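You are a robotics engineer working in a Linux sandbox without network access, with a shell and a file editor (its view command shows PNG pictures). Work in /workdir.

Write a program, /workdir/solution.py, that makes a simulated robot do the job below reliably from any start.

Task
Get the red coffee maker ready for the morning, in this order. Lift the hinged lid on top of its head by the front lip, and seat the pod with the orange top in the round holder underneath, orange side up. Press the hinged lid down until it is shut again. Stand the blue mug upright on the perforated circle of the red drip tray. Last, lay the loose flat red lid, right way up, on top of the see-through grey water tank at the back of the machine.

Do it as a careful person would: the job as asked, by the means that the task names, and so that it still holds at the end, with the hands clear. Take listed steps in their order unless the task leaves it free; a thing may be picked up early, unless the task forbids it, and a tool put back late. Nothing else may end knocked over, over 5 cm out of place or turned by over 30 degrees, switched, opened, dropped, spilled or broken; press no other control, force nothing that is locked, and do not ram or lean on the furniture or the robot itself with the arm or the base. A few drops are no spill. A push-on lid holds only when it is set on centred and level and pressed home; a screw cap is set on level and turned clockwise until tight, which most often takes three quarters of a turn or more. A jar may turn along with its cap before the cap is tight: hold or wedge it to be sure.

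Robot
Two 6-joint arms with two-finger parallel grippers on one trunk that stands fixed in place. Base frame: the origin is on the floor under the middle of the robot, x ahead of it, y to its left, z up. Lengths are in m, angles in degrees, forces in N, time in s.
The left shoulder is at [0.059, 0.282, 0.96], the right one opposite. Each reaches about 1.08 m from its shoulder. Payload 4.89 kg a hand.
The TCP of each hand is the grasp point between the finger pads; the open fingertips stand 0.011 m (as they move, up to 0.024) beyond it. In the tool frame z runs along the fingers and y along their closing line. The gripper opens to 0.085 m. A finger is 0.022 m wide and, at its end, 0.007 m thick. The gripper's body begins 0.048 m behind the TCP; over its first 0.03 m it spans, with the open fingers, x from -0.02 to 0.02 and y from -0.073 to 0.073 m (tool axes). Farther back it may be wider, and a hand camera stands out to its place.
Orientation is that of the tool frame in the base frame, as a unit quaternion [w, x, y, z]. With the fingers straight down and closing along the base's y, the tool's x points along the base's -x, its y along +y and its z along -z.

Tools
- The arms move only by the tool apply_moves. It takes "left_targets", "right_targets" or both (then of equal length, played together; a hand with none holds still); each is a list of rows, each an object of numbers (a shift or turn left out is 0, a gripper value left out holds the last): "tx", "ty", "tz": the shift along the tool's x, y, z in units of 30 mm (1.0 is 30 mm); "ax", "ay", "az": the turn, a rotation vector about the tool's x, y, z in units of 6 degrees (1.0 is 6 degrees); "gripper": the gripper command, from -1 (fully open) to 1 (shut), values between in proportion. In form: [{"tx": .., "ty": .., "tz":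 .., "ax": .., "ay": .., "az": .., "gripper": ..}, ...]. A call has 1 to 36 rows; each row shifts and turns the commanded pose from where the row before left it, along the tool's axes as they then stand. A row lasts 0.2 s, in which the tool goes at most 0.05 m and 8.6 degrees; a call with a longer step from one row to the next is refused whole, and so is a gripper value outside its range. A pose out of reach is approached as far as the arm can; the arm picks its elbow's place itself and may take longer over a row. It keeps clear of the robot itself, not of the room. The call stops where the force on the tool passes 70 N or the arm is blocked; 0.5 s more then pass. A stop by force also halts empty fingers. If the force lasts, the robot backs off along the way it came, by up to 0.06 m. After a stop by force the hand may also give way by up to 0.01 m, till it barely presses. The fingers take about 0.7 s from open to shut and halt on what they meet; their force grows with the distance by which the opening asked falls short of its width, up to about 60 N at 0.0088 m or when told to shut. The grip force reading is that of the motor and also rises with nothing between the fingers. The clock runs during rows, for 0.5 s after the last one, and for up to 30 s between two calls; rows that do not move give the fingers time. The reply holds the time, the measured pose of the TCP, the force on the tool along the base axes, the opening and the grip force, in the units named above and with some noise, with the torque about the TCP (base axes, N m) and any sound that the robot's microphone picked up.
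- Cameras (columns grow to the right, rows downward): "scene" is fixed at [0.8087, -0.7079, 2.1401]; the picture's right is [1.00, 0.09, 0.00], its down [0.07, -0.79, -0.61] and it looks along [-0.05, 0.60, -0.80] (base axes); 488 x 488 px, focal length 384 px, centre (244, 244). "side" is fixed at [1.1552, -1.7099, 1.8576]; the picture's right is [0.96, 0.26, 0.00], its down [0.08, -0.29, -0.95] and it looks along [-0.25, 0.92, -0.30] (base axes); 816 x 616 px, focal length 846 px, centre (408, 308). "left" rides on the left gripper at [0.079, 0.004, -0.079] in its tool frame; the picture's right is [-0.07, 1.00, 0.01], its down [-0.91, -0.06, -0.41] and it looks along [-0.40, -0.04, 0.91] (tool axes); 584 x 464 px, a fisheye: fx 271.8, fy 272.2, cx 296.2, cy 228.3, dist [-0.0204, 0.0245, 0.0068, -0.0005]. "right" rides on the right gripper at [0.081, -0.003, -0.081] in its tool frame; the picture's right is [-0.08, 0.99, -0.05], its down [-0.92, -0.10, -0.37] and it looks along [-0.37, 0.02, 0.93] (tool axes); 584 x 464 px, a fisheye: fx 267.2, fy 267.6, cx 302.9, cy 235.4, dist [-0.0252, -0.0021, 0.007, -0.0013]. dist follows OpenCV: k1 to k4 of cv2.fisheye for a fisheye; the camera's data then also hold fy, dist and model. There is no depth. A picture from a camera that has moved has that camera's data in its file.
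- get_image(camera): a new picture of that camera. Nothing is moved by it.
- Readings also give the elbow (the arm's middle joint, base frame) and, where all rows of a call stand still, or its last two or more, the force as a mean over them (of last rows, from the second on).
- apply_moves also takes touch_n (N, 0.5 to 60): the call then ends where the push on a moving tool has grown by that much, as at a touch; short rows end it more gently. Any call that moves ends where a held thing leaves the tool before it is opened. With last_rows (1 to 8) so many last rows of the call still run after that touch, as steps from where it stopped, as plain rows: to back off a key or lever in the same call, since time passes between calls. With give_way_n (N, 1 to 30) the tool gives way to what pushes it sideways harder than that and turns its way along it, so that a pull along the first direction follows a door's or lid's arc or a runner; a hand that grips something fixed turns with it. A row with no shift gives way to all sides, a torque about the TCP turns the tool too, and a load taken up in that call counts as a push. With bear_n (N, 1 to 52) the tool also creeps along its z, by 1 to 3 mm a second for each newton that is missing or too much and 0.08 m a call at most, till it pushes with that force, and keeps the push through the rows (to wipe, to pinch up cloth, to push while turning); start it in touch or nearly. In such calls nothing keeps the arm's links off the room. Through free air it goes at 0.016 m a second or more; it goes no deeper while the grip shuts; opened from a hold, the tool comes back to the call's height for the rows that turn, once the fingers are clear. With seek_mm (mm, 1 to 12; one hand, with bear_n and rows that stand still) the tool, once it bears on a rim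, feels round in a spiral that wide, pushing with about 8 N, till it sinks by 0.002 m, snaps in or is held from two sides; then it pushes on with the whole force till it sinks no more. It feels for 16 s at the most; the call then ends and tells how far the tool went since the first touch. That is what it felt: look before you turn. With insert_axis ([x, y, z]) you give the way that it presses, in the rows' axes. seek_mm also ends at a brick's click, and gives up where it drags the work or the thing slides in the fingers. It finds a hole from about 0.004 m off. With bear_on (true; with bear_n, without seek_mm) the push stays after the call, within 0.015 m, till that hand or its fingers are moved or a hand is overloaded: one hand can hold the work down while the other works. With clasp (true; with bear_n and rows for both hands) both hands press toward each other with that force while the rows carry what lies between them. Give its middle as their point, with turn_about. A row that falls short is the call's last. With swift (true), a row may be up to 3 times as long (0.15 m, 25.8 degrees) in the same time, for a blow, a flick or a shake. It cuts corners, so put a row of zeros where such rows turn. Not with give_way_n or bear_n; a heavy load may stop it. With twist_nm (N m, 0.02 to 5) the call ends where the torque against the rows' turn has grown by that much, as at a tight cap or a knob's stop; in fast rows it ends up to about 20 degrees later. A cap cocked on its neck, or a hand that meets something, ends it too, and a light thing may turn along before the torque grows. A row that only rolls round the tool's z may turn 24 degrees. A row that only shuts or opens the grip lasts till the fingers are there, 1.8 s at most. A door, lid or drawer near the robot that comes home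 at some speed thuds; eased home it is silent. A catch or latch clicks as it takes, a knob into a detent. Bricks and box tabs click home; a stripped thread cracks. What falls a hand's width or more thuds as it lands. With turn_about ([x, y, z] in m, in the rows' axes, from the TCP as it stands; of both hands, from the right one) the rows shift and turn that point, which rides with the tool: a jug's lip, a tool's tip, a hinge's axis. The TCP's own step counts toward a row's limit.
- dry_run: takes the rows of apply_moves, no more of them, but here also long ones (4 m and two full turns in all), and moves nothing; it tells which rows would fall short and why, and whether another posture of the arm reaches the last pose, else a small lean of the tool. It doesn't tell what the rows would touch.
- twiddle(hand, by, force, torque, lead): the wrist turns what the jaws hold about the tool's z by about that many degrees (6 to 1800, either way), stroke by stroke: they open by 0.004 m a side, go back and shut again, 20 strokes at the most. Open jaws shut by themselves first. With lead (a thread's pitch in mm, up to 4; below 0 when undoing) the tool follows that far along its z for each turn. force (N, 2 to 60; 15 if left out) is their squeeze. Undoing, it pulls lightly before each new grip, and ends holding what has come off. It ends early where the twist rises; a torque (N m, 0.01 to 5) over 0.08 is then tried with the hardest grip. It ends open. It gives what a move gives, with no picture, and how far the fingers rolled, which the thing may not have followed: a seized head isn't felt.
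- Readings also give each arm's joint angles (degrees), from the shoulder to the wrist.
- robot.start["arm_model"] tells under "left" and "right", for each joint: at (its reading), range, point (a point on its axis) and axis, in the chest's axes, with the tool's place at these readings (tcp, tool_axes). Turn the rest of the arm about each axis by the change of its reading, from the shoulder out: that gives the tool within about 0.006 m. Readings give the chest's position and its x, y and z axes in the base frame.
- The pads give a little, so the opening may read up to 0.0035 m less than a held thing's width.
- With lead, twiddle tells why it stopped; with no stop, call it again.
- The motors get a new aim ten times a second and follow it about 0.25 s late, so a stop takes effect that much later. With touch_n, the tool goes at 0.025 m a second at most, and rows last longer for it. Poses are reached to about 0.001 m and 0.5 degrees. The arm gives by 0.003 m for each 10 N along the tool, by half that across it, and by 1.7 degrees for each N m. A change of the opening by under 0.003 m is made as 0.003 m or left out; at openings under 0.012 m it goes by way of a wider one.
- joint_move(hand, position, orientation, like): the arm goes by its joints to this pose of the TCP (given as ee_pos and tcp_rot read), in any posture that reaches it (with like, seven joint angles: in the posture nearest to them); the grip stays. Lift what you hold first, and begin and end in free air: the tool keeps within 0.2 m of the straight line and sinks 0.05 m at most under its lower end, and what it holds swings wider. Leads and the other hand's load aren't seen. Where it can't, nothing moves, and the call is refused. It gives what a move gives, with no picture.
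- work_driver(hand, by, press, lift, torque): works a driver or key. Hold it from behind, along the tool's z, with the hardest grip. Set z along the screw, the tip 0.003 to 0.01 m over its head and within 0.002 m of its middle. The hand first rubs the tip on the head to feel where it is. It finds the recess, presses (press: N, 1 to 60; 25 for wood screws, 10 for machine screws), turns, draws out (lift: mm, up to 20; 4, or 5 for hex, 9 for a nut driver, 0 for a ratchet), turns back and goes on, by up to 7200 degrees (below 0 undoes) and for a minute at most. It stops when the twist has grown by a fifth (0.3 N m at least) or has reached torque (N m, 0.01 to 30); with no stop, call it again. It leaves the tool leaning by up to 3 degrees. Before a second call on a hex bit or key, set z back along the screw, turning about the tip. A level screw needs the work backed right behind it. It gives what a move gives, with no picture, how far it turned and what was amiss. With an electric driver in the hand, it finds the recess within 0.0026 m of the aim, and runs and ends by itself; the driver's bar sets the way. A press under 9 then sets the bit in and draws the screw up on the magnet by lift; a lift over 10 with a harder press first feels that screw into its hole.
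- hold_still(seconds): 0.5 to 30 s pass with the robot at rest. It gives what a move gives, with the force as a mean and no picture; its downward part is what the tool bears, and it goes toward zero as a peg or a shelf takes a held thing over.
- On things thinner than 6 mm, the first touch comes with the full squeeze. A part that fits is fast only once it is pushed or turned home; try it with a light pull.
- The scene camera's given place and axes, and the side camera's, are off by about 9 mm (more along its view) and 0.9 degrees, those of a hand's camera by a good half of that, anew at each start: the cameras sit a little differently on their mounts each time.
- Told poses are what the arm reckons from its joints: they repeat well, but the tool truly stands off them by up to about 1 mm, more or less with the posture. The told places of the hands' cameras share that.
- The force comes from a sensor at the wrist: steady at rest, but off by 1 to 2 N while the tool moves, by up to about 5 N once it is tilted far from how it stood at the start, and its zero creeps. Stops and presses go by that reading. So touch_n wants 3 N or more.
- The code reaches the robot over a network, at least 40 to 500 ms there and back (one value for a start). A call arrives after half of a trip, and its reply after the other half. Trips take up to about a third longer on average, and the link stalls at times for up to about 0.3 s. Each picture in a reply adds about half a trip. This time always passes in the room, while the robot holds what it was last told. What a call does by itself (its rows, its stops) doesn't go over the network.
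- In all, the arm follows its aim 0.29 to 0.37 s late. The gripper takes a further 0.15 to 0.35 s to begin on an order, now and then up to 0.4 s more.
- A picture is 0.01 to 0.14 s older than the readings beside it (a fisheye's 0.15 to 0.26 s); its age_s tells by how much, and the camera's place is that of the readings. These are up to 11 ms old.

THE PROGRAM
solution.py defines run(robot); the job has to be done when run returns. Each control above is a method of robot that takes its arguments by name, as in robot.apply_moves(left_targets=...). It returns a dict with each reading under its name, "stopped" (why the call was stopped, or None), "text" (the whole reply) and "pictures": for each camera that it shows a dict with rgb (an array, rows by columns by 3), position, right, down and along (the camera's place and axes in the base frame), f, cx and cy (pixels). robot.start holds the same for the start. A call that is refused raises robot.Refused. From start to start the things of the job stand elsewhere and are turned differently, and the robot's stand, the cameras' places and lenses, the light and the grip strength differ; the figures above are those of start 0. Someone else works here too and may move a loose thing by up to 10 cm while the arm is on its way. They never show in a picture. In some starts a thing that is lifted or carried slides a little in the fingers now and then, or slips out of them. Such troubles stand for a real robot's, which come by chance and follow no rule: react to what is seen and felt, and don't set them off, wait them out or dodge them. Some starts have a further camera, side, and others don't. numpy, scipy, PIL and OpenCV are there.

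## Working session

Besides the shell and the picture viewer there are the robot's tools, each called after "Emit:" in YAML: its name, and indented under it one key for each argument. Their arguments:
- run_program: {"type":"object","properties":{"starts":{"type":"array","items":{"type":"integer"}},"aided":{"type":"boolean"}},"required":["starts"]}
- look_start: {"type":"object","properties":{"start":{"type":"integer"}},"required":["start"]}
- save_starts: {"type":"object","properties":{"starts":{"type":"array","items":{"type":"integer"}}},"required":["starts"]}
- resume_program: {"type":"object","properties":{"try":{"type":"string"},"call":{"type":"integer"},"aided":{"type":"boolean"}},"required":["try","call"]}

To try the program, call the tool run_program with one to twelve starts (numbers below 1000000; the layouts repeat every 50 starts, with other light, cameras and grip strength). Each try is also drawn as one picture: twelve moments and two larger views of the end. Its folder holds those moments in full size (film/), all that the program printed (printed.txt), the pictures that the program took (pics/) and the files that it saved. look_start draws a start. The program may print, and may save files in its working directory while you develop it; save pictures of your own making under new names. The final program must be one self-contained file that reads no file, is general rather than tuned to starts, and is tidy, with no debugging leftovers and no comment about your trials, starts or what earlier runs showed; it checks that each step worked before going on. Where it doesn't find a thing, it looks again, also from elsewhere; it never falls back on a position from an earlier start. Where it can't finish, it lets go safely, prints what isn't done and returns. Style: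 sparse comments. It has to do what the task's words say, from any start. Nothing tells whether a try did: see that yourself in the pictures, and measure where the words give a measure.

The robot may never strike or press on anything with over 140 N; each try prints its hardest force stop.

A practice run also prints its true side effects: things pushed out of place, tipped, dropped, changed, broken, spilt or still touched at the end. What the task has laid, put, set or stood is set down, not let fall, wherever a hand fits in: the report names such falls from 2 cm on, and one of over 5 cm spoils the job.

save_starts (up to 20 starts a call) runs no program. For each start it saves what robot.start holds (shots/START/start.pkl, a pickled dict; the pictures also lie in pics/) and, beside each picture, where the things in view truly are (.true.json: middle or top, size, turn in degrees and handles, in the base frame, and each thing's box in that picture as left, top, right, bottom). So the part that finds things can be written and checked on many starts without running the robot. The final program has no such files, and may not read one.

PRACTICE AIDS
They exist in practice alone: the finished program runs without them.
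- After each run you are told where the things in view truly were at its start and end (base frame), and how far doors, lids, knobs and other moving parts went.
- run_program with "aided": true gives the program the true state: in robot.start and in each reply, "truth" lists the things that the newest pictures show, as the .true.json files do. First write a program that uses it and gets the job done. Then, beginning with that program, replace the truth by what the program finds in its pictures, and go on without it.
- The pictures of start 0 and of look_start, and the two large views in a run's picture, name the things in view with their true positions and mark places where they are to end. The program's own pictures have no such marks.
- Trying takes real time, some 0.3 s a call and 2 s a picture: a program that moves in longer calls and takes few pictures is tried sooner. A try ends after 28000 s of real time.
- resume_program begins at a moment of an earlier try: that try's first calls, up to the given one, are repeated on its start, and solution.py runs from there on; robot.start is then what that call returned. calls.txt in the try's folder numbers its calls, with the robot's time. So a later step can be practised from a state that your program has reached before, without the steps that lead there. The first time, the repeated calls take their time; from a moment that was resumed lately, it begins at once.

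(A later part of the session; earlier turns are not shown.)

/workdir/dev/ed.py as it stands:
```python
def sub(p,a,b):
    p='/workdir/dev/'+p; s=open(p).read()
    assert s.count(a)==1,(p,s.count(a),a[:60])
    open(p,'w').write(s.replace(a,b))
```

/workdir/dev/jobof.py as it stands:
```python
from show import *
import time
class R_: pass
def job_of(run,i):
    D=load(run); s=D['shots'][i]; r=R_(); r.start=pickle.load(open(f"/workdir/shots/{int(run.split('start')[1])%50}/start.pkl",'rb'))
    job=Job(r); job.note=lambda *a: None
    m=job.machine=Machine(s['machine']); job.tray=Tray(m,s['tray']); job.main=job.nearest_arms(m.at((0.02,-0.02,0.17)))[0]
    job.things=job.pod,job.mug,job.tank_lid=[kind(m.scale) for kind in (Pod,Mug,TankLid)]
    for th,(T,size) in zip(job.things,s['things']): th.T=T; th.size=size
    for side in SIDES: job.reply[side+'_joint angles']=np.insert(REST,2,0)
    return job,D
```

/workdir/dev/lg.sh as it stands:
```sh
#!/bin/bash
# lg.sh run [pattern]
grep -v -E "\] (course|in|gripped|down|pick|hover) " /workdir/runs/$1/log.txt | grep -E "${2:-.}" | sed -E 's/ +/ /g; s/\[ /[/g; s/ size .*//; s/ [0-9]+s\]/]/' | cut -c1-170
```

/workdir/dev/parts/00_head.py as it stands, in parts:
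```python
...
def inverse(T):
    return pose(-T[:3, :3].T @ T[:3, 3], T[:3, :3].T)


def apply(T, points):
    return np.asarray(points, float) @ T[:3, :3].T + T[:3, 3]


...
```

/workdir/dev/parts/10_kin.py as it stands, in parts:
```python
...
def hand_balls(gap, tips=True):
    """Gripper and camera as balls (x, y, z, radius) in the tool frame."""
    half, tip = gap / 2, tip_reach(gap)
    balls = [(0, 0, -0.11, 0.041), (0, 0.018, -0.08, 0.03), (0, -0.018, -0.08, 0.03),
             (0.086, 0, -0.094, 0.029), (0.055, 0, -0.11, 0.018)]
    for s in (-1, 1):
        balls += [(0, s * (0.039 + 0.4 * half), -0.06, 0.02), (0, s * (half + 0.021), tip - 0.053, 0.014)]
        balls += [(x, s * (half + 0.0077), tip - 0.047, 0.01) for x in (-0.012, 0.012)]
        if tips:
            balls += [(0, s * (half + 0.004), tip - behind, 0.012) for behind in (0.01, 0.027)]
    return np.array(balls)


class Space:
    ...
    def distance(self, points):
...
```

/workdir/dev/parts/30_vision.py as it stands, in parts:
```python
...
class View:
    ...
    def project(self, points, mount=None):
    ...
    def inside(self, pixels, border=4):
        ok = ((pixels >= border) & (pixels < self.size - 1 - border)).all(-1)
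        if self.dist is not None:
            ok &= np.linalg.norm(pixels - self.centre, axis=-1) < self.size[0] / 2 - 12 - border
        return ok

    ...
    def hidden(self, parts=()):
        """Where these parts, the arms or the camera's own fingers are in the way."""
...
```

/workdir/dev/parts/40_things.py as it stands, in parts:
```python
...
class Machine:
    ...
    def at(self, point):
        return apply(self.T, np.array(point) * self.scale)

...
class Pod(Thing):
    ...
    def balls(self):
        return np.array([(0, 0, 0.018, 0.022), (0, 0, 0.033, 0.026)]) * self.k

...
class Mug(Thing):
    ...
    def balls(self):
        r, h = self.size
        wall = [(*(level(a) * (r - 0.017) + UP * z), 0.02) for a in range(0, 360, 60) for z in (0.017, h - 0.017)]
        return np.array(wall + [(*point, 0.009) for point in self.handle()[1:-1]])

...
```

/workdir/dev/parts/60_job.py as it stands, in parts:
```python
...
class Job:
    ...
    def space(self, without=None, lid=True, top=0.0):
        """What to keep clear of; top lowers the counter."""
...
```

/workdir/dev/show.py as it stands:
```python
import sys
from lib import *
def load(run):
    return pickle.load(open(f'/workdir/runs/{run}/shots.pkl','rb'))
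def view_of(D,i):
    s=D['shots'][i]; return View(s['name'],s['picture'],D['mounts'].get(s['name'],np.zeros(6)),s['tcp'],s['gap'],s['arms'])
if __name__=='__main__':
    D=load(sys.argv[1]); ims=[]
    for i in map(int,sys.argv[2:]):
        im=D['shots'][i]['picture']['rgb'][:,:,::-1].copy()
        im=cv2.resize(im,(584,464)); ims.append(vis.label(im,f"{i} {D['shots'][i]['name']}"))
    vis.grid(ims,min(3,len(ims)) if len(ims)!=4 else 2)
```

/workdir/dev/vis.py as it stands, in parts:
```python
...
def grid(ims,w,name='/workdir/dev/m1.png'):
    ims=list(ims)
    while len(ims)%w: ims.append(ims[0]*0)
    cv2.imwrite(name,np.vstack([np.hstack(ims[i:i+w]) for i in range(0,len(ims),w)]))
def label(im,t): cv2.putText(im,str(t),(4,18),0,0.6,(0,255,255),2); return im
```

Emit:
run_program:
  starts: [113,114,115,116,117,118,119,120,121,122,123,124]
  aided: true

```text
start 113: the program ran to its end; ended at 359 s after 176 calls; force stops 0; side effects: none; picture: runs/043_start113/film.png
truly, at the start (base frame, m): coffee maker lid middle [0.846, 0.225, 1.206], turned to -0.0 degrees (shut 0.0, open 80.0); mild coffee pod middle [0.729, -0.071, 0.914], turned -84.0 degrees; mug middle [0.657, -0.492, 0.938], turned -13.0 degrees; drip tray top [0.828, 0.177, 0.925], turned -12.0 degrees; water tank lid middle [0.868, -0.141, 0.903], turned 68.0 degrees; coffee maker water tank middle [0.929, 0.361, 1.053], turned -24.0 degrees
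truly, at the end (base frame, m): coffee maker lid middle [0.847, 0.225, 1.207], turned to 0.2 degrees (shut 0.0, open 80.0); mild coffee pod middle [0.838, 0.208, 1.166], turned -75.0 degrees; pod holder top [0.84, 0.209, 1.144], turned -24.0 degrees; mug middle [0.848, 0.175, 0.972], turned -11.0 degrees; drip tray top [0.828, 0.177, 0.925], turned -12.0 degrees; water tank lid middle [0.93, 0.361, 1.163], turned 156.0 degrees; coffee maker water tank middle [0.93, 0.361, 1.053], turned -24.0 degrees
truly, parts that move: coffee maker lid turns from 0 (shut) to 80 (open) degrees: -0 at the start, -0 to 77.1 on the way, 0.2 at the end; eight ounce brew button slides from 0 (shut) to 2 (open) mm: -0 at the start, -0 to -0 on the way, -0 at the end; six ounce brew button slides from 0 (shut) to 2 (open) mm: -0 at the start, -0 to -0 on the way, -0 at the end; coffee maker power button slides from 0 (shut) to 2 (open) mm: -0 at the start, -0 to -0 on the way, -0 at the end; tap lever turns from 0 (shut) to 55 (open) degrees: 0 at the start, 0 to 0 on the way, 0 at the end; tap spout turns from 0 (shut) to -60 (open) degrees: 0 at the start, 0 to 0 on the way, 0 at the end; drying rack link turns from 0 (shut) to 85 (open) degrees: -0 at the start, -0 to -0 on the way, -0 at the end; drying rack link turns from 0 (shut) to 85 (open) degrees: -0 at the start, -0 to -0 on the way, -0 at the end
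The coffee maker is ready.

start 114: the program ran to its end; ended at 358 s after 190 calls; force stops 0; side effects: none; picture: runs/043_start114/film.png
truly, at the start (base frame, m): coffee maker lid middle [0.856, 0.295, 1.304], turned to -0.0 degrees (shut 0.0, open 80.0); mild coffee pod middle [0.701, 0.062, 1.01], turned 47.0 degrees; pod holder top [0.85, 0.279, 1.242], turned -22.0 degrees; mug middle [0.781, -0.305, 1.04], turned -142.0 degrees; drip tray top [0.833, 0.244, 1.025], turned -13.0 degrees; water tank lid middle [0.91, -0.043, 0.999], turned 66.0 degrees; coffee maker water tank middle [0.936, 0.435, 1.15], turned 158.0 degrees; pod coffee maker middle [0.901, 0.348, 1.134], turned -22.0 degrees; coffee maker drip tray middle [0.852, 0.237, 1.007], turned -13.0 degrees; eight ounce brew button middle [0.936, 0.289, 1.149], slid to -0.0 (shut 0.0, open 0.002); six ounce brew button middle [0.936, 0.289, 1.116], slid to -0.0 (shut 0.0, open 0.002); coffee maker power button middle [0.936, 0.289, 1.078], slid to -0.0 (shut 0.0, open 0.002)
truly, at the end (base frame, m): coffee maker lid middle [0.856, 0.296, 1.305], turned to 0.3 degrees (shut 0.0, open 80.0); mild coffee pod middle [0.85, 0.281, 1.264], turned 58.0 degrees; pod holder top [0.849, 0.28, 1.242], turned -23.0 degrees; mug middle [0.825, 0.228, 1.078], turned -116.0 degrees; drip tray top [0.833, 0.244, 1.025], turned -13.0 degrees; water tank lid middle [0.936, 0.435, 1.261], turned 158.0 degrees; coffee maker water tank middle [0.936, 0.435, 1.15], turned 157.0 degrees
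truly, parts that move: coffee maker lid turns from 0 (shut) to 80 (open) degrees: -0 at the start, -0 to 76.4 on the way, 0.3 at the end; eight ounce brew button slides from 0 (shut) to 2 (open) mm: -0 at the start, -0 to -0 on the way, -0 at the end; six ounce brew button slides from 0 (shut) to 2 (open) mm: -0 at the start, -0 to -0 on the way, -0 at the end; coffee maker power button slides from 0 (shut) to 2 (open) mm: -0 at the start, -0 to -0 on the way, -0 at the end; tap lever turns from 0 (shut) to 55 (open) degrees: 0 at the start, 0 to 0 on the way, 0 at the end; tap spout turns from 0 (shut) to -60 (open) degrees: 0 at the start, 0 to 0 on the way, 0 at the end; drying rack link turns from 0 (shut) to 85 (open) degrees: 0 at the start, 0 to 0 on the way, -0 at the end; drying rack link turns from 0 (shut) to 85 (open) degrees: -0 at the start, -0 to -0 on the way, -0 at the end
The coffee maker is ready.

start 115: the program ran to its end; ended at 380 s after 174 calls; force stops 0; side effects: none; picture: runs/043_start115/film.png
truly, at the start (base frame, m): coffee maker lid middle [0.776, -0.358, 1.308], turned to -0.0 degrees (shut 0.0, open 80.0); mild coffee pod middle [0.563, -0.539, 1.003], turned -7.0 degrees; mug middle [0.311, -0.646, 1.034], turned 135.0 degrees; drip tray top [0.735, -0.379, 1.018], turned -85.0 degrees; water tank lid middle [0.515, -0.668, 0.991], turned -69.0 degrees; coffee maker water tank middle [0.938, -0.318, 1.148], turned 111.0 degrees
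truly, at the end (base frame, m): coffee maker lid middle [0.776, -0.358, 1.308], turned to 0.2 degrees (shut 0.0, open 80.0); mild coffee pod middle [0.758, -0.363, 1.266], turned -31.0 degrees; mug middle [0.727, -0.397, 1.073], turned -113.0 degrees; drip tray top [0.735, -0.379, 1.018], turned -85.0 degrees; water tank lid middle [0.937, -0.318, 1.263], turned -69.0 degrees; coffee maker water tank middle [0.938, -0.318, 1.148], turned 111.0 degrees
truly, parts that move: coffee maker lid turns from 0 (shut) to 80 (open) degrees: -0 at the start, -0 to 76.5 on the way, 0.2 at the end; eight ounce brew button slides from 0 (shut) to 2 (open) mm: -0 at the start, -0 to -0 on the way, -0 at the end; six ounce brew button slides from 0 (shut) to 2 (open) mm: -0 at the start, -0 to -0 on the way, -0 at the end; tap spout turns from 0 (shut) to -60 (open) degrees: 0 at the start, 0 to 0 on the way, 0 at the end; tap lever turns from 0 (shut) to 55 (open) degrees: 0 at the start, 0 to 0 on the way, 0 at the end; coffee maker power button slides from 0 (shut) to 2 (open) mm: -0 at the start, -0 to -0 on the way, -0 at the end; drying rack link turns from 0 (shut) to 85 (open) degrees: -0 at the start, -0 to -0 on the way, -0 at the end; drying rack link turns from 0 (shut) to 85 (open) degrees: 0 at the start, 0 to 0 on the way, 0 at the end
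The coffee maker is ready.

start 116: the program ran to its end; ended at 383 s after 192 calls; force stops 0; side effects: none; picture: runs/043_start116/film.png
truly, at the start (base frame, m): coffee maker lid middle [0.824, 0.252, 1.114], turned to -0.0 degrees (shut 0.0, open 80.0); mild coffee pod middle [0.765, -0.003, 0.841], turned 122.0 degrees; pod holder top [0.818, 0.237, 1.056], turned -21.0 degrees; mug middle [0.668, -0.35, 0.862], turned -56.0 degrees; drip tray top [0.793, 0.199, 0.85], turned -11.0 degrees; water tank lid middle [0.876, -0.039, 0.83], turned -20.0 degrees; coffee maker water tank middle [0.896, 0.383, 0.97], turned 159.0 degrees
truly, at the end (base frame, m): coffee maker lid middle [0.824, 0.252, 1.114], turned to 0.2 degrees (shut 0.0, open 80.0); mild coffee pod middle [0.818, 0.237, 1.076], turned 166.0 degrees; pod holder top [0.818, 0.237, 1.056], turned -21.0 degrees; mug middle [0.796, 0.184, 0.894], turned -76.0 degrees; drip tray top [0.793, 0.199, 0.85], turned -11.0 degrees; water tank lid middle [0.896, 0.383, 1.073], turned -22.0 degrees; coffee maker water tank middle [0.896, 0.383, 0.97], turned 159.0 degrees
truly, parts that move: coffee maker lid turns from 0 (shut) to 80 (open) degrees: -0 at the start, -0 to 76.8 on the way, 0.2 at the end; eight ounce brew button slides from 0 (shut) to 2 (open) mm: -0 at the start, -0 to -0 on the way, -0 at the end; six ounce brew button slides from 0 (shut) to 2 (open) mm: -0 at the start, -0 to -0 on the way, -0 at the end; coffee maker power button slides from 0 (shut) to 2 (open) mm: -0 at the start, -0 to -0 on the way, -0 at the end; tap lever turns from 0 (shut) to 55 (open) degrees: 0 at the start, 0 to 0 on the way, 0 at the end; tap spout turns from 0 (shut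) to -60 (open) degrees: 0 at the start, 0 to 0 on the way, 0 at the end; drying rack link turns from 0 (shut) to 85 (open) degrees: -0 at the start, -0 to -0 on the way, -0 at the end; drying rack link turns from 0 (shut) to 85 (open) degrees: 0 at the start, 0 to 0 on the way, 0 at the end
The coffee maker is ready.

start 117: the program ran to its end; ended at 344 s after 174 calls; force stops 0; side effects: none; picture: runs/043_start117/film.png
truly, at the start (base frame, m): coffee maker lid middle [0.795, 0.28, 1.236], turned to -0.0 degrees (shut 0.0, open 80.0); mild coffee pod middle [0.672, -0.058, 0.959], turned 154.0 degrees; pod holder top [0.788, 0.266, 1.177], turned -25.0 degrees; mug middle [0.7, -0.237, 0.986], turned 104.0 degrees; drip tray top [0.764, 0.225, 0.973], turned -10.0 degrees; water tank lid middle [0.809, -0.081, 0.948], turned -7.0 degrees; coffee maker water tank middle [0.876, 0.408, 1.091], turned 155.0 degrees
truly, at the end (base frame, m): coffee maker lid middle [0.795, 0.28, 1.236], turned to 0.2 degrees (shut 0.0, open 80.0); mild coffee pod middle [0.788, 0.266, 1.198], turned 155.0 degrees; pod holder top [0.788, 0.266, 1.177], turned -25.0 degrees; mug middle [0.75, 0.232, 1.022], turned 167.0 degrees; drip tray top [0.764, 0.225, 0.973], turned -10.0 degrees; water tank lid middle [0.876, 0.408, 1.195], turned -25.0 degrees; coffee maker water tank middle [0.876, 0.408, 1.091], turned 155.0 degrees
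truly, parts that move: coffee maker lid turns from 0 (shut) to 80 (open) degrees: -0 at the start, -0 to 76.2 on the way, 0.2 at the end; eight ounce brew button slides from 0 (shut) to 2 (open) mm: -0 at the start, -0 to -0 on the way, -0 at the end; six ounce brew button slides from 0 (shut) to 2 (open) mm: -0 at the start, -0 to -0 on the way, -0 at the end; coffee maker power button slides from 0 (shut) to 2 (open) mm: -0 at the start, -0 to -0 on the way, -0 at the end; tap lever turns from 0 (shut) to 55 (open) degrees: 0 at the start, 0 to 0 on the way, 0 at the end; tap spout turns from 0 (shut) to -60 (open) degrees: 0 at the start, 0 to 0 on the way, 0 at the end; drying rack link turns from 0 (shut) to 85 (open) degrees: -0 at the start, -0 to -0 on the way, -0 at the end; drying rack link turns from 0 (shut) to 85 (open) degrees: -0 at the start, -0 to -0 on the way, -0 at the end
The coffee maker is ready.

start 118: the program ran to its end; ended at 418 s after 206 calls; force stops 0; side effects: none; picture: runs/043_start118/film.png
truly, at the start (base frame, m): coffee maker lid middle [0.829, 0.122, 1.258], turned to -0.0 degrees (shut 0.0, open 80.0); mild coffee pod middle [0.706, -0.141, 0.95], turned -168.0 degrees; mug middle [0.647, -0.484, 0.975], turned 180.0 degrees; drip tray top [0.793, 0.081, 0.961], turned -19.0 degrees; water tank lid middle [0.827, -0.197, 0.938], turned -94.0 degrees; coffee maker water tank middle [0.931, 0.256, 1.096], turned 150.0 degrees; pod coffee maker middle [0.883, 0.171, 1.08], turned -30.0 degrees
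truly, at the end (base frame, m): coffee maker lid middle [0.829, 0.122, 1.258], turned to 0.3 degrees (shut 0.0, open 80.0); mild coffee pod middle [0.823, 0.106, 1.216], turned -180.0 degrees; mug middle [0.785, 0.068, 1.01], turned -126.0 degrees; drip tray top [0.793, 0.081, 0.961], turned -19.0 degrees; water tank lid middle [0.933, 0.256, 1.212], turned -29.0 degrees; coffee maker water tank middle [0.931, 0.256, 1.096], turned 150.0 degrees
truly, parts that move: coffee maker lid turns from 0 (shut) to 80 (open) degrees: -0 at the start, -0 to 77 on the way, 0.3 at the end; eight ounce brew button slides from 0 (shut) to 2 (open) mm: -0 at the start, -0 to -0 on the way, -0 at the end; six ounce brew button slides from 0 (shut) to 2 (open) mm: -0 at the start, -0 to -0 on the way, -0 at the end; coffee maker power button slides from 0 (shut) to 2 (open) mm: -0 at the start, -0 to -0 on the way, -0 at the end; tap lever turns from 0 (shut) to 55 (open) degrees: 0 at the start, 0 to 0 on the way, 0 at the end; tap spout turns from 0 (shut) to -60 (open) degrees: 0 at the start, 0 to 0 on the way, 0 at the end; drying rack link turns from 0 (shut) to 85 (open) degrees: -0 at the start, -0 to -0 on the way, -0 at the end; drying rack link turns from 0 (shut) to 85 (open) degrees: -0 at the start, -0 to -0 on the way, -0 at the end
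The coffee maker is ready.

start 119: the program ran to its end; ended at 358 s after 198 calls; force stops 0; side effects: none; picture: runs/043_start119/film.png
truly, at the start (base frame, m): coffee maker lid middle [0.847, 0.283, 1.271], turned to -0.0 degrees (shut 0.0, open 80.0); mild coffee pod middle [0.686, 0.033, 0.969], turned 116.0 degrees; pod holder top [0.839, 0.267, 1.207], turned -24.0 degrees; mug middle [0.661, -0.372, 0.994], turned 7.0 degrees; drip tray top [0.83, 0.235, 0.981], turned -19.0 degrees; water tank lid middle [0.896, -0.048, 0.957], turned 149.0 degrees; coffee maker water tank middle [0.933, 0.423, 1.112], turned 156.0 degrees
truly, at the end (base frame, m): coffee maker lid middle [0.847, 0.283, 1.271], turned to 0.2 degrees (shut 0.0, open 80.0); mild coffee pod middle [0.839, 0.268, 1.23], turned 103.0 degrees; pod holder top [0.84, 0.267, 1.207], turned -24.0 degrees; mug middle [0.852, 0.239, 1.03], turned -9.0 degrees; drip tray top [0.83, 0.235, 0.981], turned -19.0 degrees; water tank lid middle [0.935, 0.422, 1.227], turned 156.0 degrees; coffee maker water tank middle [0.934, 0.424, 1.112], turned 156.0 degrees
truly, parts that move: coffee maker lid turns from 0 (shut) to 80 (open) degrees: -0 at the start, -0 to 76.6 on the way, 0.2 at the end; tap lever turns from 0 (shut) to 55 (open) degrees: 0 at the start, 0 to 0 on the way, 0 at the end; coffee maker power button slides from 0 (shut) to 2 (open) mm: -0 at the start, -0 to -0 on the way, -0 at the end; tap spout turns from 0 (shut) to -60 (open) degrees: 0 at the start, 0 to 0 on the way, 0 at the end; six ounce brew button slides from 0 (shut) to 2 (open) mm: -0 at the start, -0 to -0 on the way, -0 at the end; eight ounce brew button slides from 0 (shut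) to 2 (open) mm: -0 at the start, -0 to -0 on the way, -0 at the end; drying rack link turns from 0 (shut) to 85 (open) degrees: 0 at the start, 0 to 0 on the way, 0 at the end; drying rack link turns from 0 (shut) to 85 (open) degrees: -0 at the start, -0 to -0 on the way, -0 at the end
The coffee maker is ready.

start 120: the program ran to its end; ended at 430 s after 216 calls; force stops 0; side effects: none; picture: runs/043_start120/film.png
truly, at the start (base frame, m): coffee maker lid middle [0.837, 0.288, 1.345], turned to -0.0 degrees (shut 0.0, open 80.0); mild coffee pod middle [0.697, -0.044, 1.039], turned -101.0 degrees; mug middle [0.704, -0.191, 1.068], turned -11.0 degrees; drip tray top [0.816, 0.251, 1.053], turned -17.0 degrees; water tank lid middle [0.921, -0.132, 1.027], turned -57.0 degrees; coffee maker water tank middle [0.912, 0.438, 1.184], turned 161.0 degrees; pod coffee maker middle [0.88, 0.346, 1.168], turned -19.0 degrees; coffee maker drip tray middle [0.836, 0.242, 1.034], turned -17.0 degrees; eight ounce brew button middle [0.92, 0.287, 1.183], slid to -0.0 (shut 0.0, open 0.002); six ounce brew button middle [0.92, 0.287, 1.148], slid to -0.0 (shut 0.0, open 0.002); coffee maker power button middle [0.92, 0.287, 1.11], slid to -0.0 (shut 0.0, open 0.002)
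truly, at the end (base frame, m): coffee maker lid middle [0.836, 0.288, 1.345], turned to 0.2 degrees (shut 0.0, open 80.0); mild coffee pod middle [0.829, 0.27, 1.303], turned -45.0 degrees; pod holder top [0.83, 0.271, 1.28], turned -19.0 degrees; mug middle [0.803, 0.26, 1.106], turned 146.0 degrees; drip tray top [0.816, 0.251, 1.053], turned -17.0 degrees; water tank lid middle [0.913, 0.435, 1.3], turned -19.0 degrees; coffee maker water tank middle [0.912, 0.437, 1.184], turned 161.0 degrees
truly, parts that move: coffee maker lid turns from 0 (shut) to 80 (open) degrees: -0 at the start, -0 to 76 on the way, 0.2 at the end; eight ounce brew button slides from 0 (shut) to 2 (open) mm: -0 at the start, -0 to -0 on the way, -0 at the end; six ounce brew button slides from 0 (shut) to 2 (open) mm: -0 at the start, -0 to -0 on the way, -0 at the end; coffee maker power button slides from 0 (shut) to 2 (open) mm: -0 at the start, -0 to -0 on the way, -0 at the end; tap lever turns from 0 (shut) to 55 (open) degrees: 0 at the start, 0 to 0 on the way, 0 at the end; tap spout turns from 0 (shut) to -60 (open) degrees: 0 at the start, 0 to 0 on the way, 0 at the end; drying rack link turns from 0 (shut) to 85 (open) degrees: -0 at the start, -0 to -0 on the way, -0 at the end; drying rack link turns from 0 (shut) to 85 (open) degrees: -0 at the start, -0 to -0 on the way, -0 at the end
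The coffee maker is ready.

start 121: the program ran to its end; ended at 434 s after 201 calls; force stops 0; side effects: none; picture: runs/043_start121/film.png
truly, at the start (base frame, m): coffee maker lid middle [0.795, 0.251, 1.361], turned to -0.0 degrees (shut 0.0, open 80.0); mild coffee pod middle [0.694, -0.062, 1.054], turned -128.0 degrees; mug middle [0.578, -0.273, 1.085], turned 83.0 degrees; drip tray top [0.776, 0.197, 1.07], turned -8.0 degrees; water tank lid middle [0.849, -0.085, 1.042], turned -32.0 degrees; coffee maker water tank middle [0.88, 0.395, 1.2], turned 157.0 degrees; pod coffee maker middle [0.842, 0.306, 1.183], turned -23.0 degrees; coffee maker drip tray middle [0.797, 0.191, 1.05], turned -8.0 degrees; eight ounce brew button middle [0.878, 0.244, 1.198], slid to -0.0 (shut 0.0, open 0.002); six ounce brew button middle [0.878, 0.244, 1.164], slid to -0.0 (shut 0.0, open 0.002); coffee maker power button middle [0.878, 0.244, 1.125], slid to -0.0 (shut 0.0, open 0.002); mug middle [0.901, -0.404, 1.083], turned 152.0 degrees
truly, at the end (base frame, m): coffee maker lid middle [0.795, 0.251, 1.361], turned to 0.3 degrees (shut 0.0, open 80.0); mild coffee pod middle [0.788, 0.232, 1.318], turned -113.0 degrees; pod holder top [0.788, 0.235, 1.295], turned -23.0 degrees; mug middle [0.762, 0.209, 1.124], turned 144.0 degrees; drip tray top [0.776, 0.197, 1.07], turned -8.0 degrees; water tank lid middle [0.881, 0.395, 1.315], turned -23.0 degrees; coffee maker water tank middle [0.88, 0.395, 1.2], turned 157.0 degrees
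truly, parts that move: coffee maker lid turns from 0 (shut) to 80 (open) degrees: -0 at the start, -0 to 76.7 on the way, 0.3 at the end; eight ounce brew button slides from 0 (shut) to 2 (open) mm: -0 at the start, -0 to -0 on the way, -0 at the end; six ounce brew button slides from 0 (shut) to 2 (open) mm: -0 at the start, -0 to -0 on the way, -0 at the end; coffee maker power button slides from 0 (shut) to 2 (open) mm: -0 at the start, -0 to -0 on the way, -0 at the end; tap lever turns from 0 (shut) to 55 (open) degrees: 0 at the start, 0 to 0 on the way, 0 at the end; tap spout turns from 0 (shut) to -60 (open) degrees: 0 at the start, 0 to 0 on the way, 0 at the end; drying rack link turns from 0 (shut) to 85 (open) degrees: -0 at the start, -0 to -0 on the way, -0 at the end; drying rack link turns from 0 (shut) to 85 (open) degrees: -0 at the start, -0 to -0 on the way, -0 at the end
The coffee maker is ready.

start 122: the program ran to its end; ended at 367 s after 184 calls; force stops 0; side effects: none; picture: runs/043_start122/film.png
truly, at the start (base frame, m): coffee maker lid middle [0.832, 0.255, 1.338], turned to -0.0 degrees (shut 0.0, open 80.0); mild coffee pod middle [0.679, -0.104, 1.036], turned -5.0 degrees; mug middle [0.62, -0.331, 1.065], turned -144.0 degrees; drip tray top [0.799, 0.197, 1.05], turned -19.0 degrees; water tank lid middle [0.868, -0.184, 1.024], turned 104.0 degrees; coffee maker water tank middle [0.921, 0.394, 1.179], turned 155.0 degrees; pod coffee maker middle [0.88, 0.308, 1.163], turned -25.0 degrees; coffee maker drip tray middle [0.818, 0.188, 1.032], turned -19.0 degrees; eight ounce brew button middle [0.913, 0.245, 1.178], slid to -0.0 (shut 0.0, open 0.002); six ounce brew button middle [0.913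, 0.245, 1.144], slid to -0.0 (shut 0.0, open 0.002); coffee maker power button middle [0.913, 0.245, 1.105], slid to -0.0 (shut 0.0, open 0.002)
truly, at the end (base frame, m): coffee maker lid middle [0.831, 0.255, 1.338], turned to 0.3 degrees (shut 0.0, open 80.0); mild coffee pod middle [0.825, 0.241, 1.296], turned 14.0 degrees; mug middle [0.793, 0.181, 1.104], turned -109.0 degrees; drip tray top [0.799, 0.197, 1.05], turned -19.0 degrees; water tank lid middle [0.921, 0.393, 1.293], turned 155.0 degrees; coffee maker water tank middle [0.921, 0.394, 1.179], turned 155.0 degrees
truly, parts that move: coffee maker lid turns from 0 (shut) to 80 (open) degrees: -0 at the start, -0 to 76.5 on the way, 0.3 at the end; eight ounce brew button slides from 0 (shut) to 2 (open) mm: -0 at the start, -0 to -0 on the way, -0 at the end; six ounce brew button slides from 0 (shut) to 2 (open) mm: -0 at the start, -0 to -0 on the way, -0 at the end; coffee maker power button slides from 0 (shut) to 2 (open) mm: -0 at the start, -0 to -0 on the way, -0 at the end; tap lever turns from 0 (shut) to 55 (open) degrees: 0 at the start, 0 to 0 on the way, 0 at the end; tap spout turns from 0 (shut) to -60 (open) degrees: 0 at the start, 0 to 0 on the way, 0 at the end; drying rack link turns from 0 (shut) to 85 (open) degrees: -0 at the start, -0 to -0 on the way, -0 at the end; drying rack link turns from 0 (shut) to 85 (open) degrees: -0 at the start, -0 to -0 on the way, -0 at the end
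The coffee maker is ready.

start 123: the program ran to its end; ended at 515 s after 266 calls; force stops 0; side effects: none; picture: runs/043_start123/film.png
truly, at the start (base frame, m): coffee maker lid middle [0.876, 0.18, 1.228], turned to -0.0 degrees (shut 0.0, open 80.0); mild coffee pod middle [0.769, -0.141, 0.952], turned 149.0 degrees; pod holder top [0.868, 0.166, 1.169], turned -28.0 degrees; mug middle [0.668, -0.336, 0.98], turned 155.0 degrees; drip tray top [0.844, 0.126, 0.966], turned -12.0 degrees; water tank lid middle [0.901, -0.271, 0.941], turned 22.0 degrees; coffee maker water tank middle [0.963, 0.303, 1.083], turned 152.0 degrees
truly, at the end (base frame, m): coffee maker lid middle [0.876, 0.18, 1.228], turned to 0.2 degrees (shut 0.0, open 80.0); mild coffee pod middle [0.867, 0.167, 1.19], turned -57.0 degrees; pod holder top [0.868, 0.166, 1.169], turned -28.0 degrees; mug middle [0.825, 0.127, 1.016], turned 178.0 degrees; drip tray top [0.844, 0.126, 0.966], turned -12.0 degrees; water tank lid middle [0.963, 0.304, 1.187], turned 152.0 degrees; coffee maker water tank middle [0.963, 0.303, 1.083], turned 152.0 degrees
truly, parts that move: coffee maker lid turns from 0 (shut) to 80 (open) degrees: -0 at the start, -0 to 76.2 on the way, 0.2 at the end; eight ounce brew button slides from 0 (shut) to 2 (open) mm: -0 at the start, -0 to -0 on the way, -0 at the end; six ounce brew button slides from 0 (shut) to 2 (open) mm: -0 at the start, -0 to -0 on the way, -0 at the end; coffee maker power button slides from 0 (shut) to 2 (open) mm: -0 at the start, -0 to -0 on the way, -0 at the end; tap lever turns from 0 (shut) to 55 (open) degrees: 0 at the start, 0 to 0 on the way, 0 at the end; tap spout turns from 0 (shut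) to -60 (open) degrees: 0 at the start, 0 to 0 on the way, 0 at the end; drying rack link turns from 0 (shut) to 85 (open) degrees: 0 at the start, 0 to 0 on the way, 0 at the end; drying rack link turns from 0 (shut) to 85 (open) degrees: 0 at the start, 0 to 0 on the way, 0 at the end
The coffee maker is ready.

start 124: the program ran to its end; ended at 406 s after 212 calls; force stops 0; side effects: none; picture: runs/043_start124/film.png
truly, at the start (base frame, m): coffee maker lid middle [0.851, 0.212, 1.246], turned to -0.0 degrees (shut 0.0, open 80.0); mild coffee pod middle [0.685, -0.122, 0.949], turned -169.0 degrees; mug middle [0.661, -0.433, 0.974], turned -26.0 degrees; drip tray top [0.83, 0.159, 0.961], turned -15.0 degrees; water tank lid middle [0.859, -0.246, 0.937], turned -108.0 degrees; coffee maker water tank middle [0.948, 0.342, 1.09], turned 151.0 degrees
truly, at the end (base frame, m): coffee maker lid middle [0.851, 0.212, 1.246], turned to 0.2 degrees (shut 0.0, open 80.0); mild coffee pod middle [0.842, 0.196, 1.205], turned -146.0 degrees; pod holder top [0.842, 0.197, 1.183], turned -29.0 degrees; mug middle [0.849, 0.156, 1.009], turned -14.0 degrees; drip tray top [0.83, 0.159, 0.961], turned -15.0 degrees; water tank lid middle [0.949, 0.341, 1.202], turned -29.0 degrees; coffee maker water tank middle [0.948, 0.342, 1.09], turned 151.0 degrees
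truly, parts that move: coffee maker lid turns from 0 (shut) to 80 (open) degrees: -0 at the start, -0 to 76.7 on the way, 0.2 at the end; eight ounce brew button slides from 0 (shut) to 2 (open) mm: -0 at the start, -0 to -0 on the way, -0 at the end; six ounce brew button slides from 0 (shut) to 2 (open) mm: -0 at the start, -0 to -0 on the way, -0 at the end; coffee maker power button slides from 0 (shut) to 2 (open) mm: -0 at the start, -0 to -0 on the way, -0 at the end; tap lever turns from 0 (shut) to 55 (open) degrees: 0 at the start, 0 to 0 on the way, 0 at the end; tap spout turns from 0 (shut) to -60 (open) degrees: 0 at the start, 0 to 0 on the way, 0 at the end; drying rack link turns from 0 (shut) to 85 (open) degrees: 0 at the start, 0 to 0 on the way, 0 at the end
The coffee maker is ready.
```

```bash
cd /workdir/dev; python3 brief.py 043
```

```text
113: S0.58[0.5 -0.8 -0.2] |pod 2.6 L 35.0 I0.82[-2.5 -1.7 -1.4] 0.8/0 P1.4 |mug 4.3 R 42.0 I0.56[-0.7 1.6 5.5] 0.3/0 |lid 0.4 R via 0.0 |lid 1.5 L 33.0 I0.88[0.7 -0.1 1.5] 0.5/0 [176 p69] FINAL lid 0.2 mug 1.9/0 tank 0.0/0 yaw 0.4
114: S0.61[-0.2 -1.4 1.4] |pod 3.2 L 45.0 I0.73[0. -0. -1.4] 1.1/0 P8.2 |mug 1.2 R 55.0 [99 p37] TROUBLE the mug is no longer where it was |mug 1.2 R 55.0 I0.57[-0.8 -1. 5.1] 0.9/0 |lid 1.5 R via 33.0 |lid 1.6 L 43.0 I0.83[0.2 0.6 0.4] 0.6/0 [190 p76] FINAL lid 0.3 mug 1.6/0 tank 0.0/0 yaw 0.0
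115: S0.74[-0.8 0. 1.5] |pod 2.4 R 25.0 I0.85[-2.8 1.7 -0.8] 1.4/0 P7.6 |mug 1.5 R via 20.0 |mug 0.8 R 55.0 I0.65[0.4 0.3 1.2] 0.3/0 |lid 6.7 R 37.0 I0.75[-0.6 0.4 1.4] 0.4/0 [174 p70] FINAL lid 0.2 mug 2.3/0 tank 1.0/0 yaw 0.3
116: S0.59[-0.1 0.5 0.2] |pod 1.7 L 15.0 [38 p14] TROUBLE the pod is no longer where it was |pod 1.9 L 15.0 I0.87[1.2 0.7 -0.9] 1.6/0 P4.3 |mug 1.3 R 55.0 I0.56[0.1 0.7 0.3] 0.3/0 |lid 0.8 R via 12.0 [133 p52] STOP the held thing left the tool slid17 [136 p53] TROUBLE the tank lid is not in the hand |lid 0.8 R via 12.0 [148 p59] STOP the held thing left the tool slid17 [152 p60] TROUBLE the tank lid is not in the hand |lid 2.3 L 24.0 I0.88[-0.2 0.9 1.2] 0.3/0 [192 p77] FINAL lid 0.2 mug 2.8/0 tank 0.0/0 yaw -0.3
117: S0.59[0.6 -0.3 1.8] |pod 2.1 L 25.0 I0.92[-0.7 -0.1 -1.3] 0.8/0 P1.3 |mug 0.9 L 55.0 [99 p36] TROUBLE the mug is no longer where it was |mug 4.5 R 56.0 I0.44[-3.3 -3.3 2.3] 0.6/0 |lid 3.0 L 24.0 I0.85[-0. 0.3 -0.] 0.3/0 [174 p69] FINAL lid 0.2 mug 4.6/0 tank 0.0/0 yaw 0.1
118: S0.58[-0. 1.1 0.1] |pod 3.0 L 35.0 [52 p21] PUT DOWN |pod 3.1 L 45.0 I0.94[2.2 -0.3 0.2] 1.2/0 P7.8 |mug 1.3 R 55.0 I0.60[0.6 -0.4 2.6] 0.3/0 |lid 0.2 R via 0.0 |lid 1.5 L 37.0 I0.92[0.3 0.1 1.7] 0.7/0 [206 p81] FINAL lid 0.3 mug 5.4/0 tank 2.0/0 yaw -0.0
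119: S0.68[0.4 0.5 -0.4] |pod 2.7 L 35.0 I0.93[-3.7 -0.2 -0.2] 0.3/0 P1.2 |mug 5.1 R 49.0 [110 p43] carry stopped TOUCH I0.57[2. 4.1 5.] 0.8/0 |lid 1.1 R via 24.0 |lid 1.5 L 37.0 slid7 [160 p64] PUT DOWN [161 p64] STOP the held thing left the tool slid25 [165 p65] TROUBLE the tank lid is not in the hand |lid 1.9 L 37.0 I0.88[0.9 -0.1 0.9] 0.6/0 [198 p79] FINAL lid 0.2 mug 7.5/0 tank 2.2/0 yaw -0.3
120: S0.68[2.5 -0.6 -0.6] |pod 3.0 L 45.0 [38 p14] TROUBLE the pod is no longer where it was |pod 4.1 L 45.0 I0.89[-4.1 -2.4 -0.7] 0.7/0 P23.6 |mug 2.1 R via 20.0 |mug 1.0 L 55.0 I0.70[0.9 0.1 1.5] 0.6/0 |lid 2.6 R via 24.0 |lid 1.7 L 43.0 I0.85[-0. 0. 0.3] 0.6/0 [216 p83] FINAL lid 0.2 mug 4.2/0 tank 2.2/0 yaw -0.2
121: S0.57[-0.1 -0.7 1.9] |pod 3.0 L 45.0 I0.93[1.2 -4.1 -1.4] 1.5/0 P3.1 |mug 1.4 L 55.0 I0.69[-0.9 2.1 2.8] 0.6/0 |lid 1.0 R via 24.0 |lid 1.7 L 40.0 slid4 [153 p59] PUT DOWN |lid 1.9 L 40.0 I0.88[0.3 0.5 0.8] 0.8/0 [201 p77] FINAL lid 0.3 mug 2.2/0 tank 1.0/0 yaw -0.0
122: S0.59[-0.5 -0.1 0.5] |pod 3.4 L 45.0 I0.81[1.6 1.1 -1.5] 1.7/0 P9.1 |mug 1.3 R 55.0 I0.57[-0.9 -1.1 3.] 0.5/0 |lid 3.0 R via 12.0 |lid 1.7 L 43.0 slid4 I0.82[-0. -0.2 0.6] 0.5/0 [184 p71] FINAL lid 0.3 mug 3.0/0 tank 1.0/0 yaw 0.0
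123: S0.58[-0. -0.1 -0.3] |pod 2.7 L 35.0 [49 p19] STOP the held thing left the tool slid138 [53 p20] TROUBLE the pod is not in the hand [63 p25] LYING 80.6 [-0.3 -2. -0.4] 82.0/82 |pod 2.1 R via 45.0 slid3 |pod 2.7 L 35.0 I0.80[-1.9 0.4 -0.7] 1.0/0 P5.7 |mug 2.1 R 55.0 slid4 I0.63[0.5 0.3 0.5] 0.3/0 |lid 2.3 R via 12.0 |lid 1.5 L 37.0 slid6 [204 p80] PUT DOWN |lid 1.8 L 37.0 slid7 [226 p89] PUT DOWN |lid 1.9 L 37.0 slid3 I0.87[0.7 0.3 0.8] 1.1/0 [266 p104] FINAL lid 0.2 mug 0.6/0 tank 1.0/0 yaw 0.1
124: S0.60[-0.1 -0.9 0.8] |pod 2.8 L 35.0 I0.85[-4.4 -0.8 -0.3] 1.2/0 P7.8 |mug 5.1 R 56.0 slid6 I0.65[-0. 1.7 0.7] 1.0/0 |lid 0.3 R via 0.0 [131 p51] STOP the held thing left the tool slid19 [135 p52] TROUBLE the tank lid is not in the hand |lid 0.0945 R via 0.0 |lid 1.5 L 37.0 [167 p65] STOP the held thing left the tool slid44 [171 p66] TROUBLE the tank lid is not in the hand |lid 1.6 L 37.0 I0.88[0.2 -0.4 0.5] 0.6/0 [212 p83] FINAL lid 0.2 mug 1.9/0 tank 1.4/0 yaw -0.4
```

```bash
cd /workdir/dev; ./lg.sh 043_start118 | sed -n 7,18p; ./lg.sh 043_start119 | grep -A12 "plan mug"; cat > t_x.py <<'E'
from jobof import *
for run,i in (('043_start119',44),('042_start28',45)):
    job,D=job_of(run,i); s=D['shots'][i]; m=job.machine
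    h=hand_balls(s['gap']); P=apply(s['tcp'],h[:,:3]); d=job.space(without=job.mug).distance(P)-h[:,3]
    for j in np.argsort(d)[:4]: print(np.round(h[j],3),round(d[j]*1000,1),np.round(apply(inverse(m.T),P[j])/m.scale,3))
    print(np.round(inverse(m.T)@s['tcp'],3))
    b=job.mug.balls(); print((job.space(without=job.mug).distance(apply(job.mug.T,b[:,:3]))-b[:,3]).round(3))
    A=np.array(s['arms']); print((job.space(without=job.mug).distance(A[:,:3])-A[:,3]).min())
E
python3 t_x.py; grep -n -A1 -E "^ *(10[6-9]|110)\b" ../runs/043_start119/calls.txt | cut -c1-250 | head
```

```text
[35 p13] plan pod 3.0 left False 35.0 0.0508
[42 p16] hold fit 0.63/39 [0.4 -0. 0.9 0. 0. -0. ] 0.0499 pod err [2.9 1.1 1.2] yaw 0.0 lean 0.0/0
[44 p17] hold fit 0.66/40 [0. -0. 0.3 0.6 -0. 0. ] 0.0499 pod err [3. 1. 1.2] yaw 0.0 lean 0.6/0
[46 p18] hold fit 0.21/13 [-0. 0.1 -0.3 1.4 0.2 -0. ] 0.0499 pod err [2.7 1.7 0.4] yaw 0.0 lean 1.2/0
[48 p19] hold fit 0.69/43 [-0.1 -0.2 0.2 0.3 -0.4 0. ] 0.0499 pod err [2.9 1.7 1. ] yaw 0.0 lean 0.7/0
[50 p20] hold fit 0.14/9 [0. 0. 3. -0.2 1.4 -0. ] 0.0499 pod err [2.3 1.3 4.4] yaw 0.0 lean 1.6/0
[52 p21] hold fit 0.00/0 [0. 0. 0. 0. 0. 0.] 0.0499 pod err [2.8 1.5 0.4] yaw 0.0 lean 0.6/1
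[52 p21] PUT DOWN
[54 p22] hold fit 0.00/0 [0. 0. 0. 0. 0. 0.] 0.0499 pod err [2.9 1.5 1.4] yaw 0.0 lean 0.2/1
[56 p23] hold fit 0.09/6 [0. 0. 3.3 -0.2 1.7 -0. ] 0.0499 pod err [2.3 1.1 4.6] yaw 0.0 lean 1.9/1
[58 p24] hold fit 0.09/6 [0. 0. 3.2 -0.3 1.5 -0. ] 0.0499 pod err [2.3 1.2 4.4] yaw 0.0 lean 2.1/1
[61 p24] lowered TOUCH [0. 0.3 2.1] [-0.8 0.1 0.8] pod err [2. 1.5 0.9] yaw 0.0 lean 0.2/0
[91 p34] plan mug 5.1 right False 49.0 0.011
[97 p37] hold fit 0.69/156 [-0.8 -2.4 0.8 -0.1 -0.1 -0.6] 0.0096 mug err [0.7 -1. 1.9] yaw 1.0 lean 0.1/0
[99 p38] hold fit 0.77/178 [-0.9 0.2 1. 0. -2.6 -2.7] 0.0096 mug err [0.3 -2.3 3.5] yaw -1.7 lean 3.0/1
[101 p39] hold fit 0.85/193 [-0.7 0.3 0.8 0.3 -2.2 -2.3] 0.0096 mug err [0.3 -2.9 3.5] yaw -2.0 lean 2.2/1
[103 p40] hold fit 0.82/187 [-0.9 0.8 0.5 -0.5 -3.1 -3.1] 0.0096 mug err [0.3 -2.7 3.8] yaw -2.6 lean 2.3/0
[105 p41] hold fit 0.80/184 [-1. 0.7 1.2 -0.5 -3.2 -3.5] 0.0096 mug err [-0.1 -3.4 4.1] yaw -3.3 lean 1.5/2
[107 p42] hold fit 0.81/187 [-1. 0.4 1.1 -0.2 -3. -3.5] 0.0096 mug err [-1. -3. 3.7] yaw -2.4 lean 0.6/3
[110 p43] hold fit 0.83/192 [-0.9 0.6 0.8 -0.2 -2.3 -3.1] 0.0096 mug err [-0.8 -2.8 3.5] yaw -2.4 lean 1.3/3
[110 p43] carry stopped TOUCH
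[112 p44] hold fit 0.83/189 [-0.7 0.8 0.6 -0. -2.3 -2.7] 0.0096 mug err [-1. -2.7 2.9] yaw -2.1 lean 0.5/1
[114 p44] lowered TOUCH [-1.8 -1.9 -3.8] [0.4 0.3 12.1] mug err [-0.6 -2.6 2.8] yaw -2.2 lean 0.2/2
[119 p46] inspect fit 0.57/251 [2. 4.1 5. ] mug err [0.5 -1.2 1.6] yaw 0.5 lean 0.8/0
[122 p48] located fit 0.97/118 tank lid err [-0.1 -1.3 0.2] yaw -0.9 lean 0.0/0
[ 0.    -0.018 -0.08   0.03 ] 6.5 [-0.026 -0.163  0.195]
[ 0.    -0.041 -0.06   0.02 ] 6.8 [-0.001 -0.153  0.182]
[-0.012 -0.012 -0.023  0.01 ] 10.0 [-0.022 -0.113  0.165]
[-0.012  0.012 -0.023  0.01 ] 10.1 [-0.046 -0.108  0.165]
[[-0.133 -0.98   0.149 -0.032]
 [-0.669  0.199  0.716 -0.104]
 [-0.731 -0.005 -0.682  0.143]
 [ 0.     0.     0.     1.   ]]
[0.012 0.04  0.012 0.032 0.012 0.039 0.012 0.04  0.012 0.041 0.012 0.04  0.033 0.045 0.047 0.048 0.051]
0.04579308916856617
[ 0.    -0.041 -0.06   0.02 ] 1.5 [ 0.007 -0.148  0.183]
[ 0.    -0.018 -0.08   0.03 ] 5.7 [-0.016 -0.162  0.196]
[-0.012  0.012 -0.023  0.01 ] 8.3 [-0.045 -0.112  0.167]
[-0.012 -0.012 -0.023  0.01 ] 8.5 [-0.02  -0.112  0.167]
[[-0.017 -1.     0.007 -0.033]
 [-0.674  0.016  0.739 -0.105]
 [-0.739  0.008 -0.674  0.146]
 [ 0.     0.     0.     1.   ]]
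[0.012 0.039 0.012 0.03  0.012 0.028 0.012 0.039 0.012 0.039 0.012 0.039 0.033 0.044 0.06  0.065 0.051]
0.06364946376702985
106:106 209.7 s apply_moves
107:107 209.7 s get_image
108:108 215.7 s apply_moves
109:109 217.5 s apply_moves
110:110 217.6 s get_image
111-111 219.9 s apply_moves
```

```bash
cd /workdir/dev; cat > t_x.py <<'E'
from jobof import *
job,D=job_of('043_start119',44); m=job.machine; ims=[]
for i,s in enumerate(D['shots']):
    v=view_of(D,i); e=apply(inverse(m.T),v.told[:3,3])/m.scale; p=v.project(m.at((0,-0.1,0.18)))
    if e[2]<0.215 and v.inside(p,30) and v.hidden()[int(p[1]),int(p[0])]<0.5 and np.linalg.norm(e[:2]-(0,-0.1))<0.35:
        im=s['picture']['rgb'][:,:,::-1]; c=cv2.resize(cv2.getRectSubPix(im,(150,120),tuple(map(float,p))),None,fx=3,fy=3,interpolation=cv2.INTER_CUBIC)
        ims.append(vis.label(c,f'{i} {np.round(e,2)}'))
print(len(ims)); vis.grid(ims[:6],3)
E
python3 t_x.py
```

```text
4
```

View /workdir/dev/m1.png

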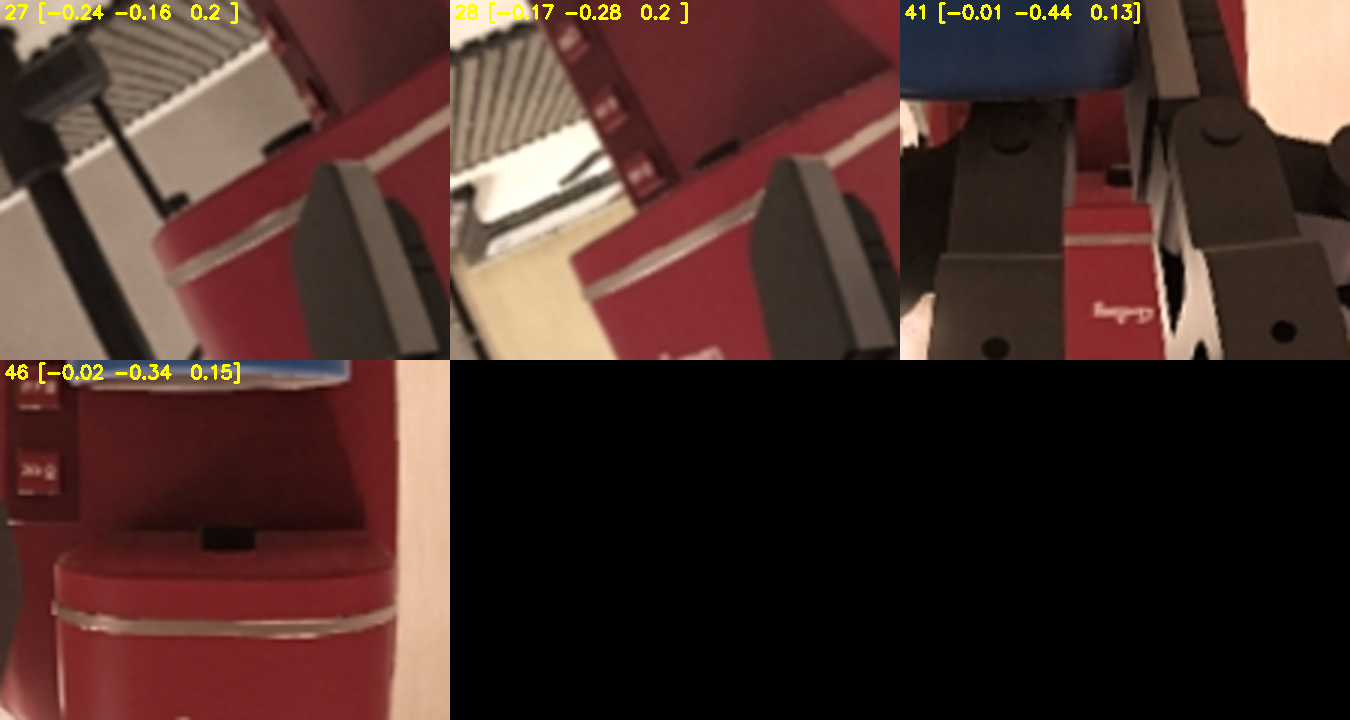

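```bash
cd /workdir/dev; python3 t_plan.py lpmt > plan4.txt; cat > e1.py <<'E'
from ed import sub
sub('parts/10_kin.py','''        balls += [(x, s * (half + 0.0077), tip - 0.047, 0.01) for x in (-0.012, 0.012)]
''','''        balls += [(x, s * y, z, 0.01) for x in (-0.012, 0.012) for y, z in ((half + 0.0077, tip - 0.047), (0.4 * half + 0.011, -0.048))]
''')
E
python3 e1.py; python3 t_plan.py lpmt > plan5.txt; python3 - <<'E'
import re
for a,b in zip(open('plan4.txt'),open('plan5.txt')):
    A,B=[[re.sub(r' \d+s','',x).strip() for x in l.split('|')] for l in (a,b)]
    d=[f'{"lpmt"[i]}: {x} -> {y}' for i,(x,y) in enumerate(zip(A,B)) if re.sub(r' c-?\d+','',x)!=re.sub(r' c-?\d+','',y)]
    if d: print(a.split(':')[0],*d,sep='  ')
E
```

```text
19  m: (6.2)via l 1.1 t55 w12 c17 -> (6.3)via l 1.1 t55 w12 c17
28  m: (6.3)via r 0.8 t55 w12 c39 -> (6.4)via r 0.8 t55 w12 c39
40  m: (6.4)via l 0.7 t55 w12 c20 -> (7.0)via l 0.7 t55 w12 c20
49  m: r 4.6 t42 w11 c8 -> r 5.0 t56 w11 c10
```

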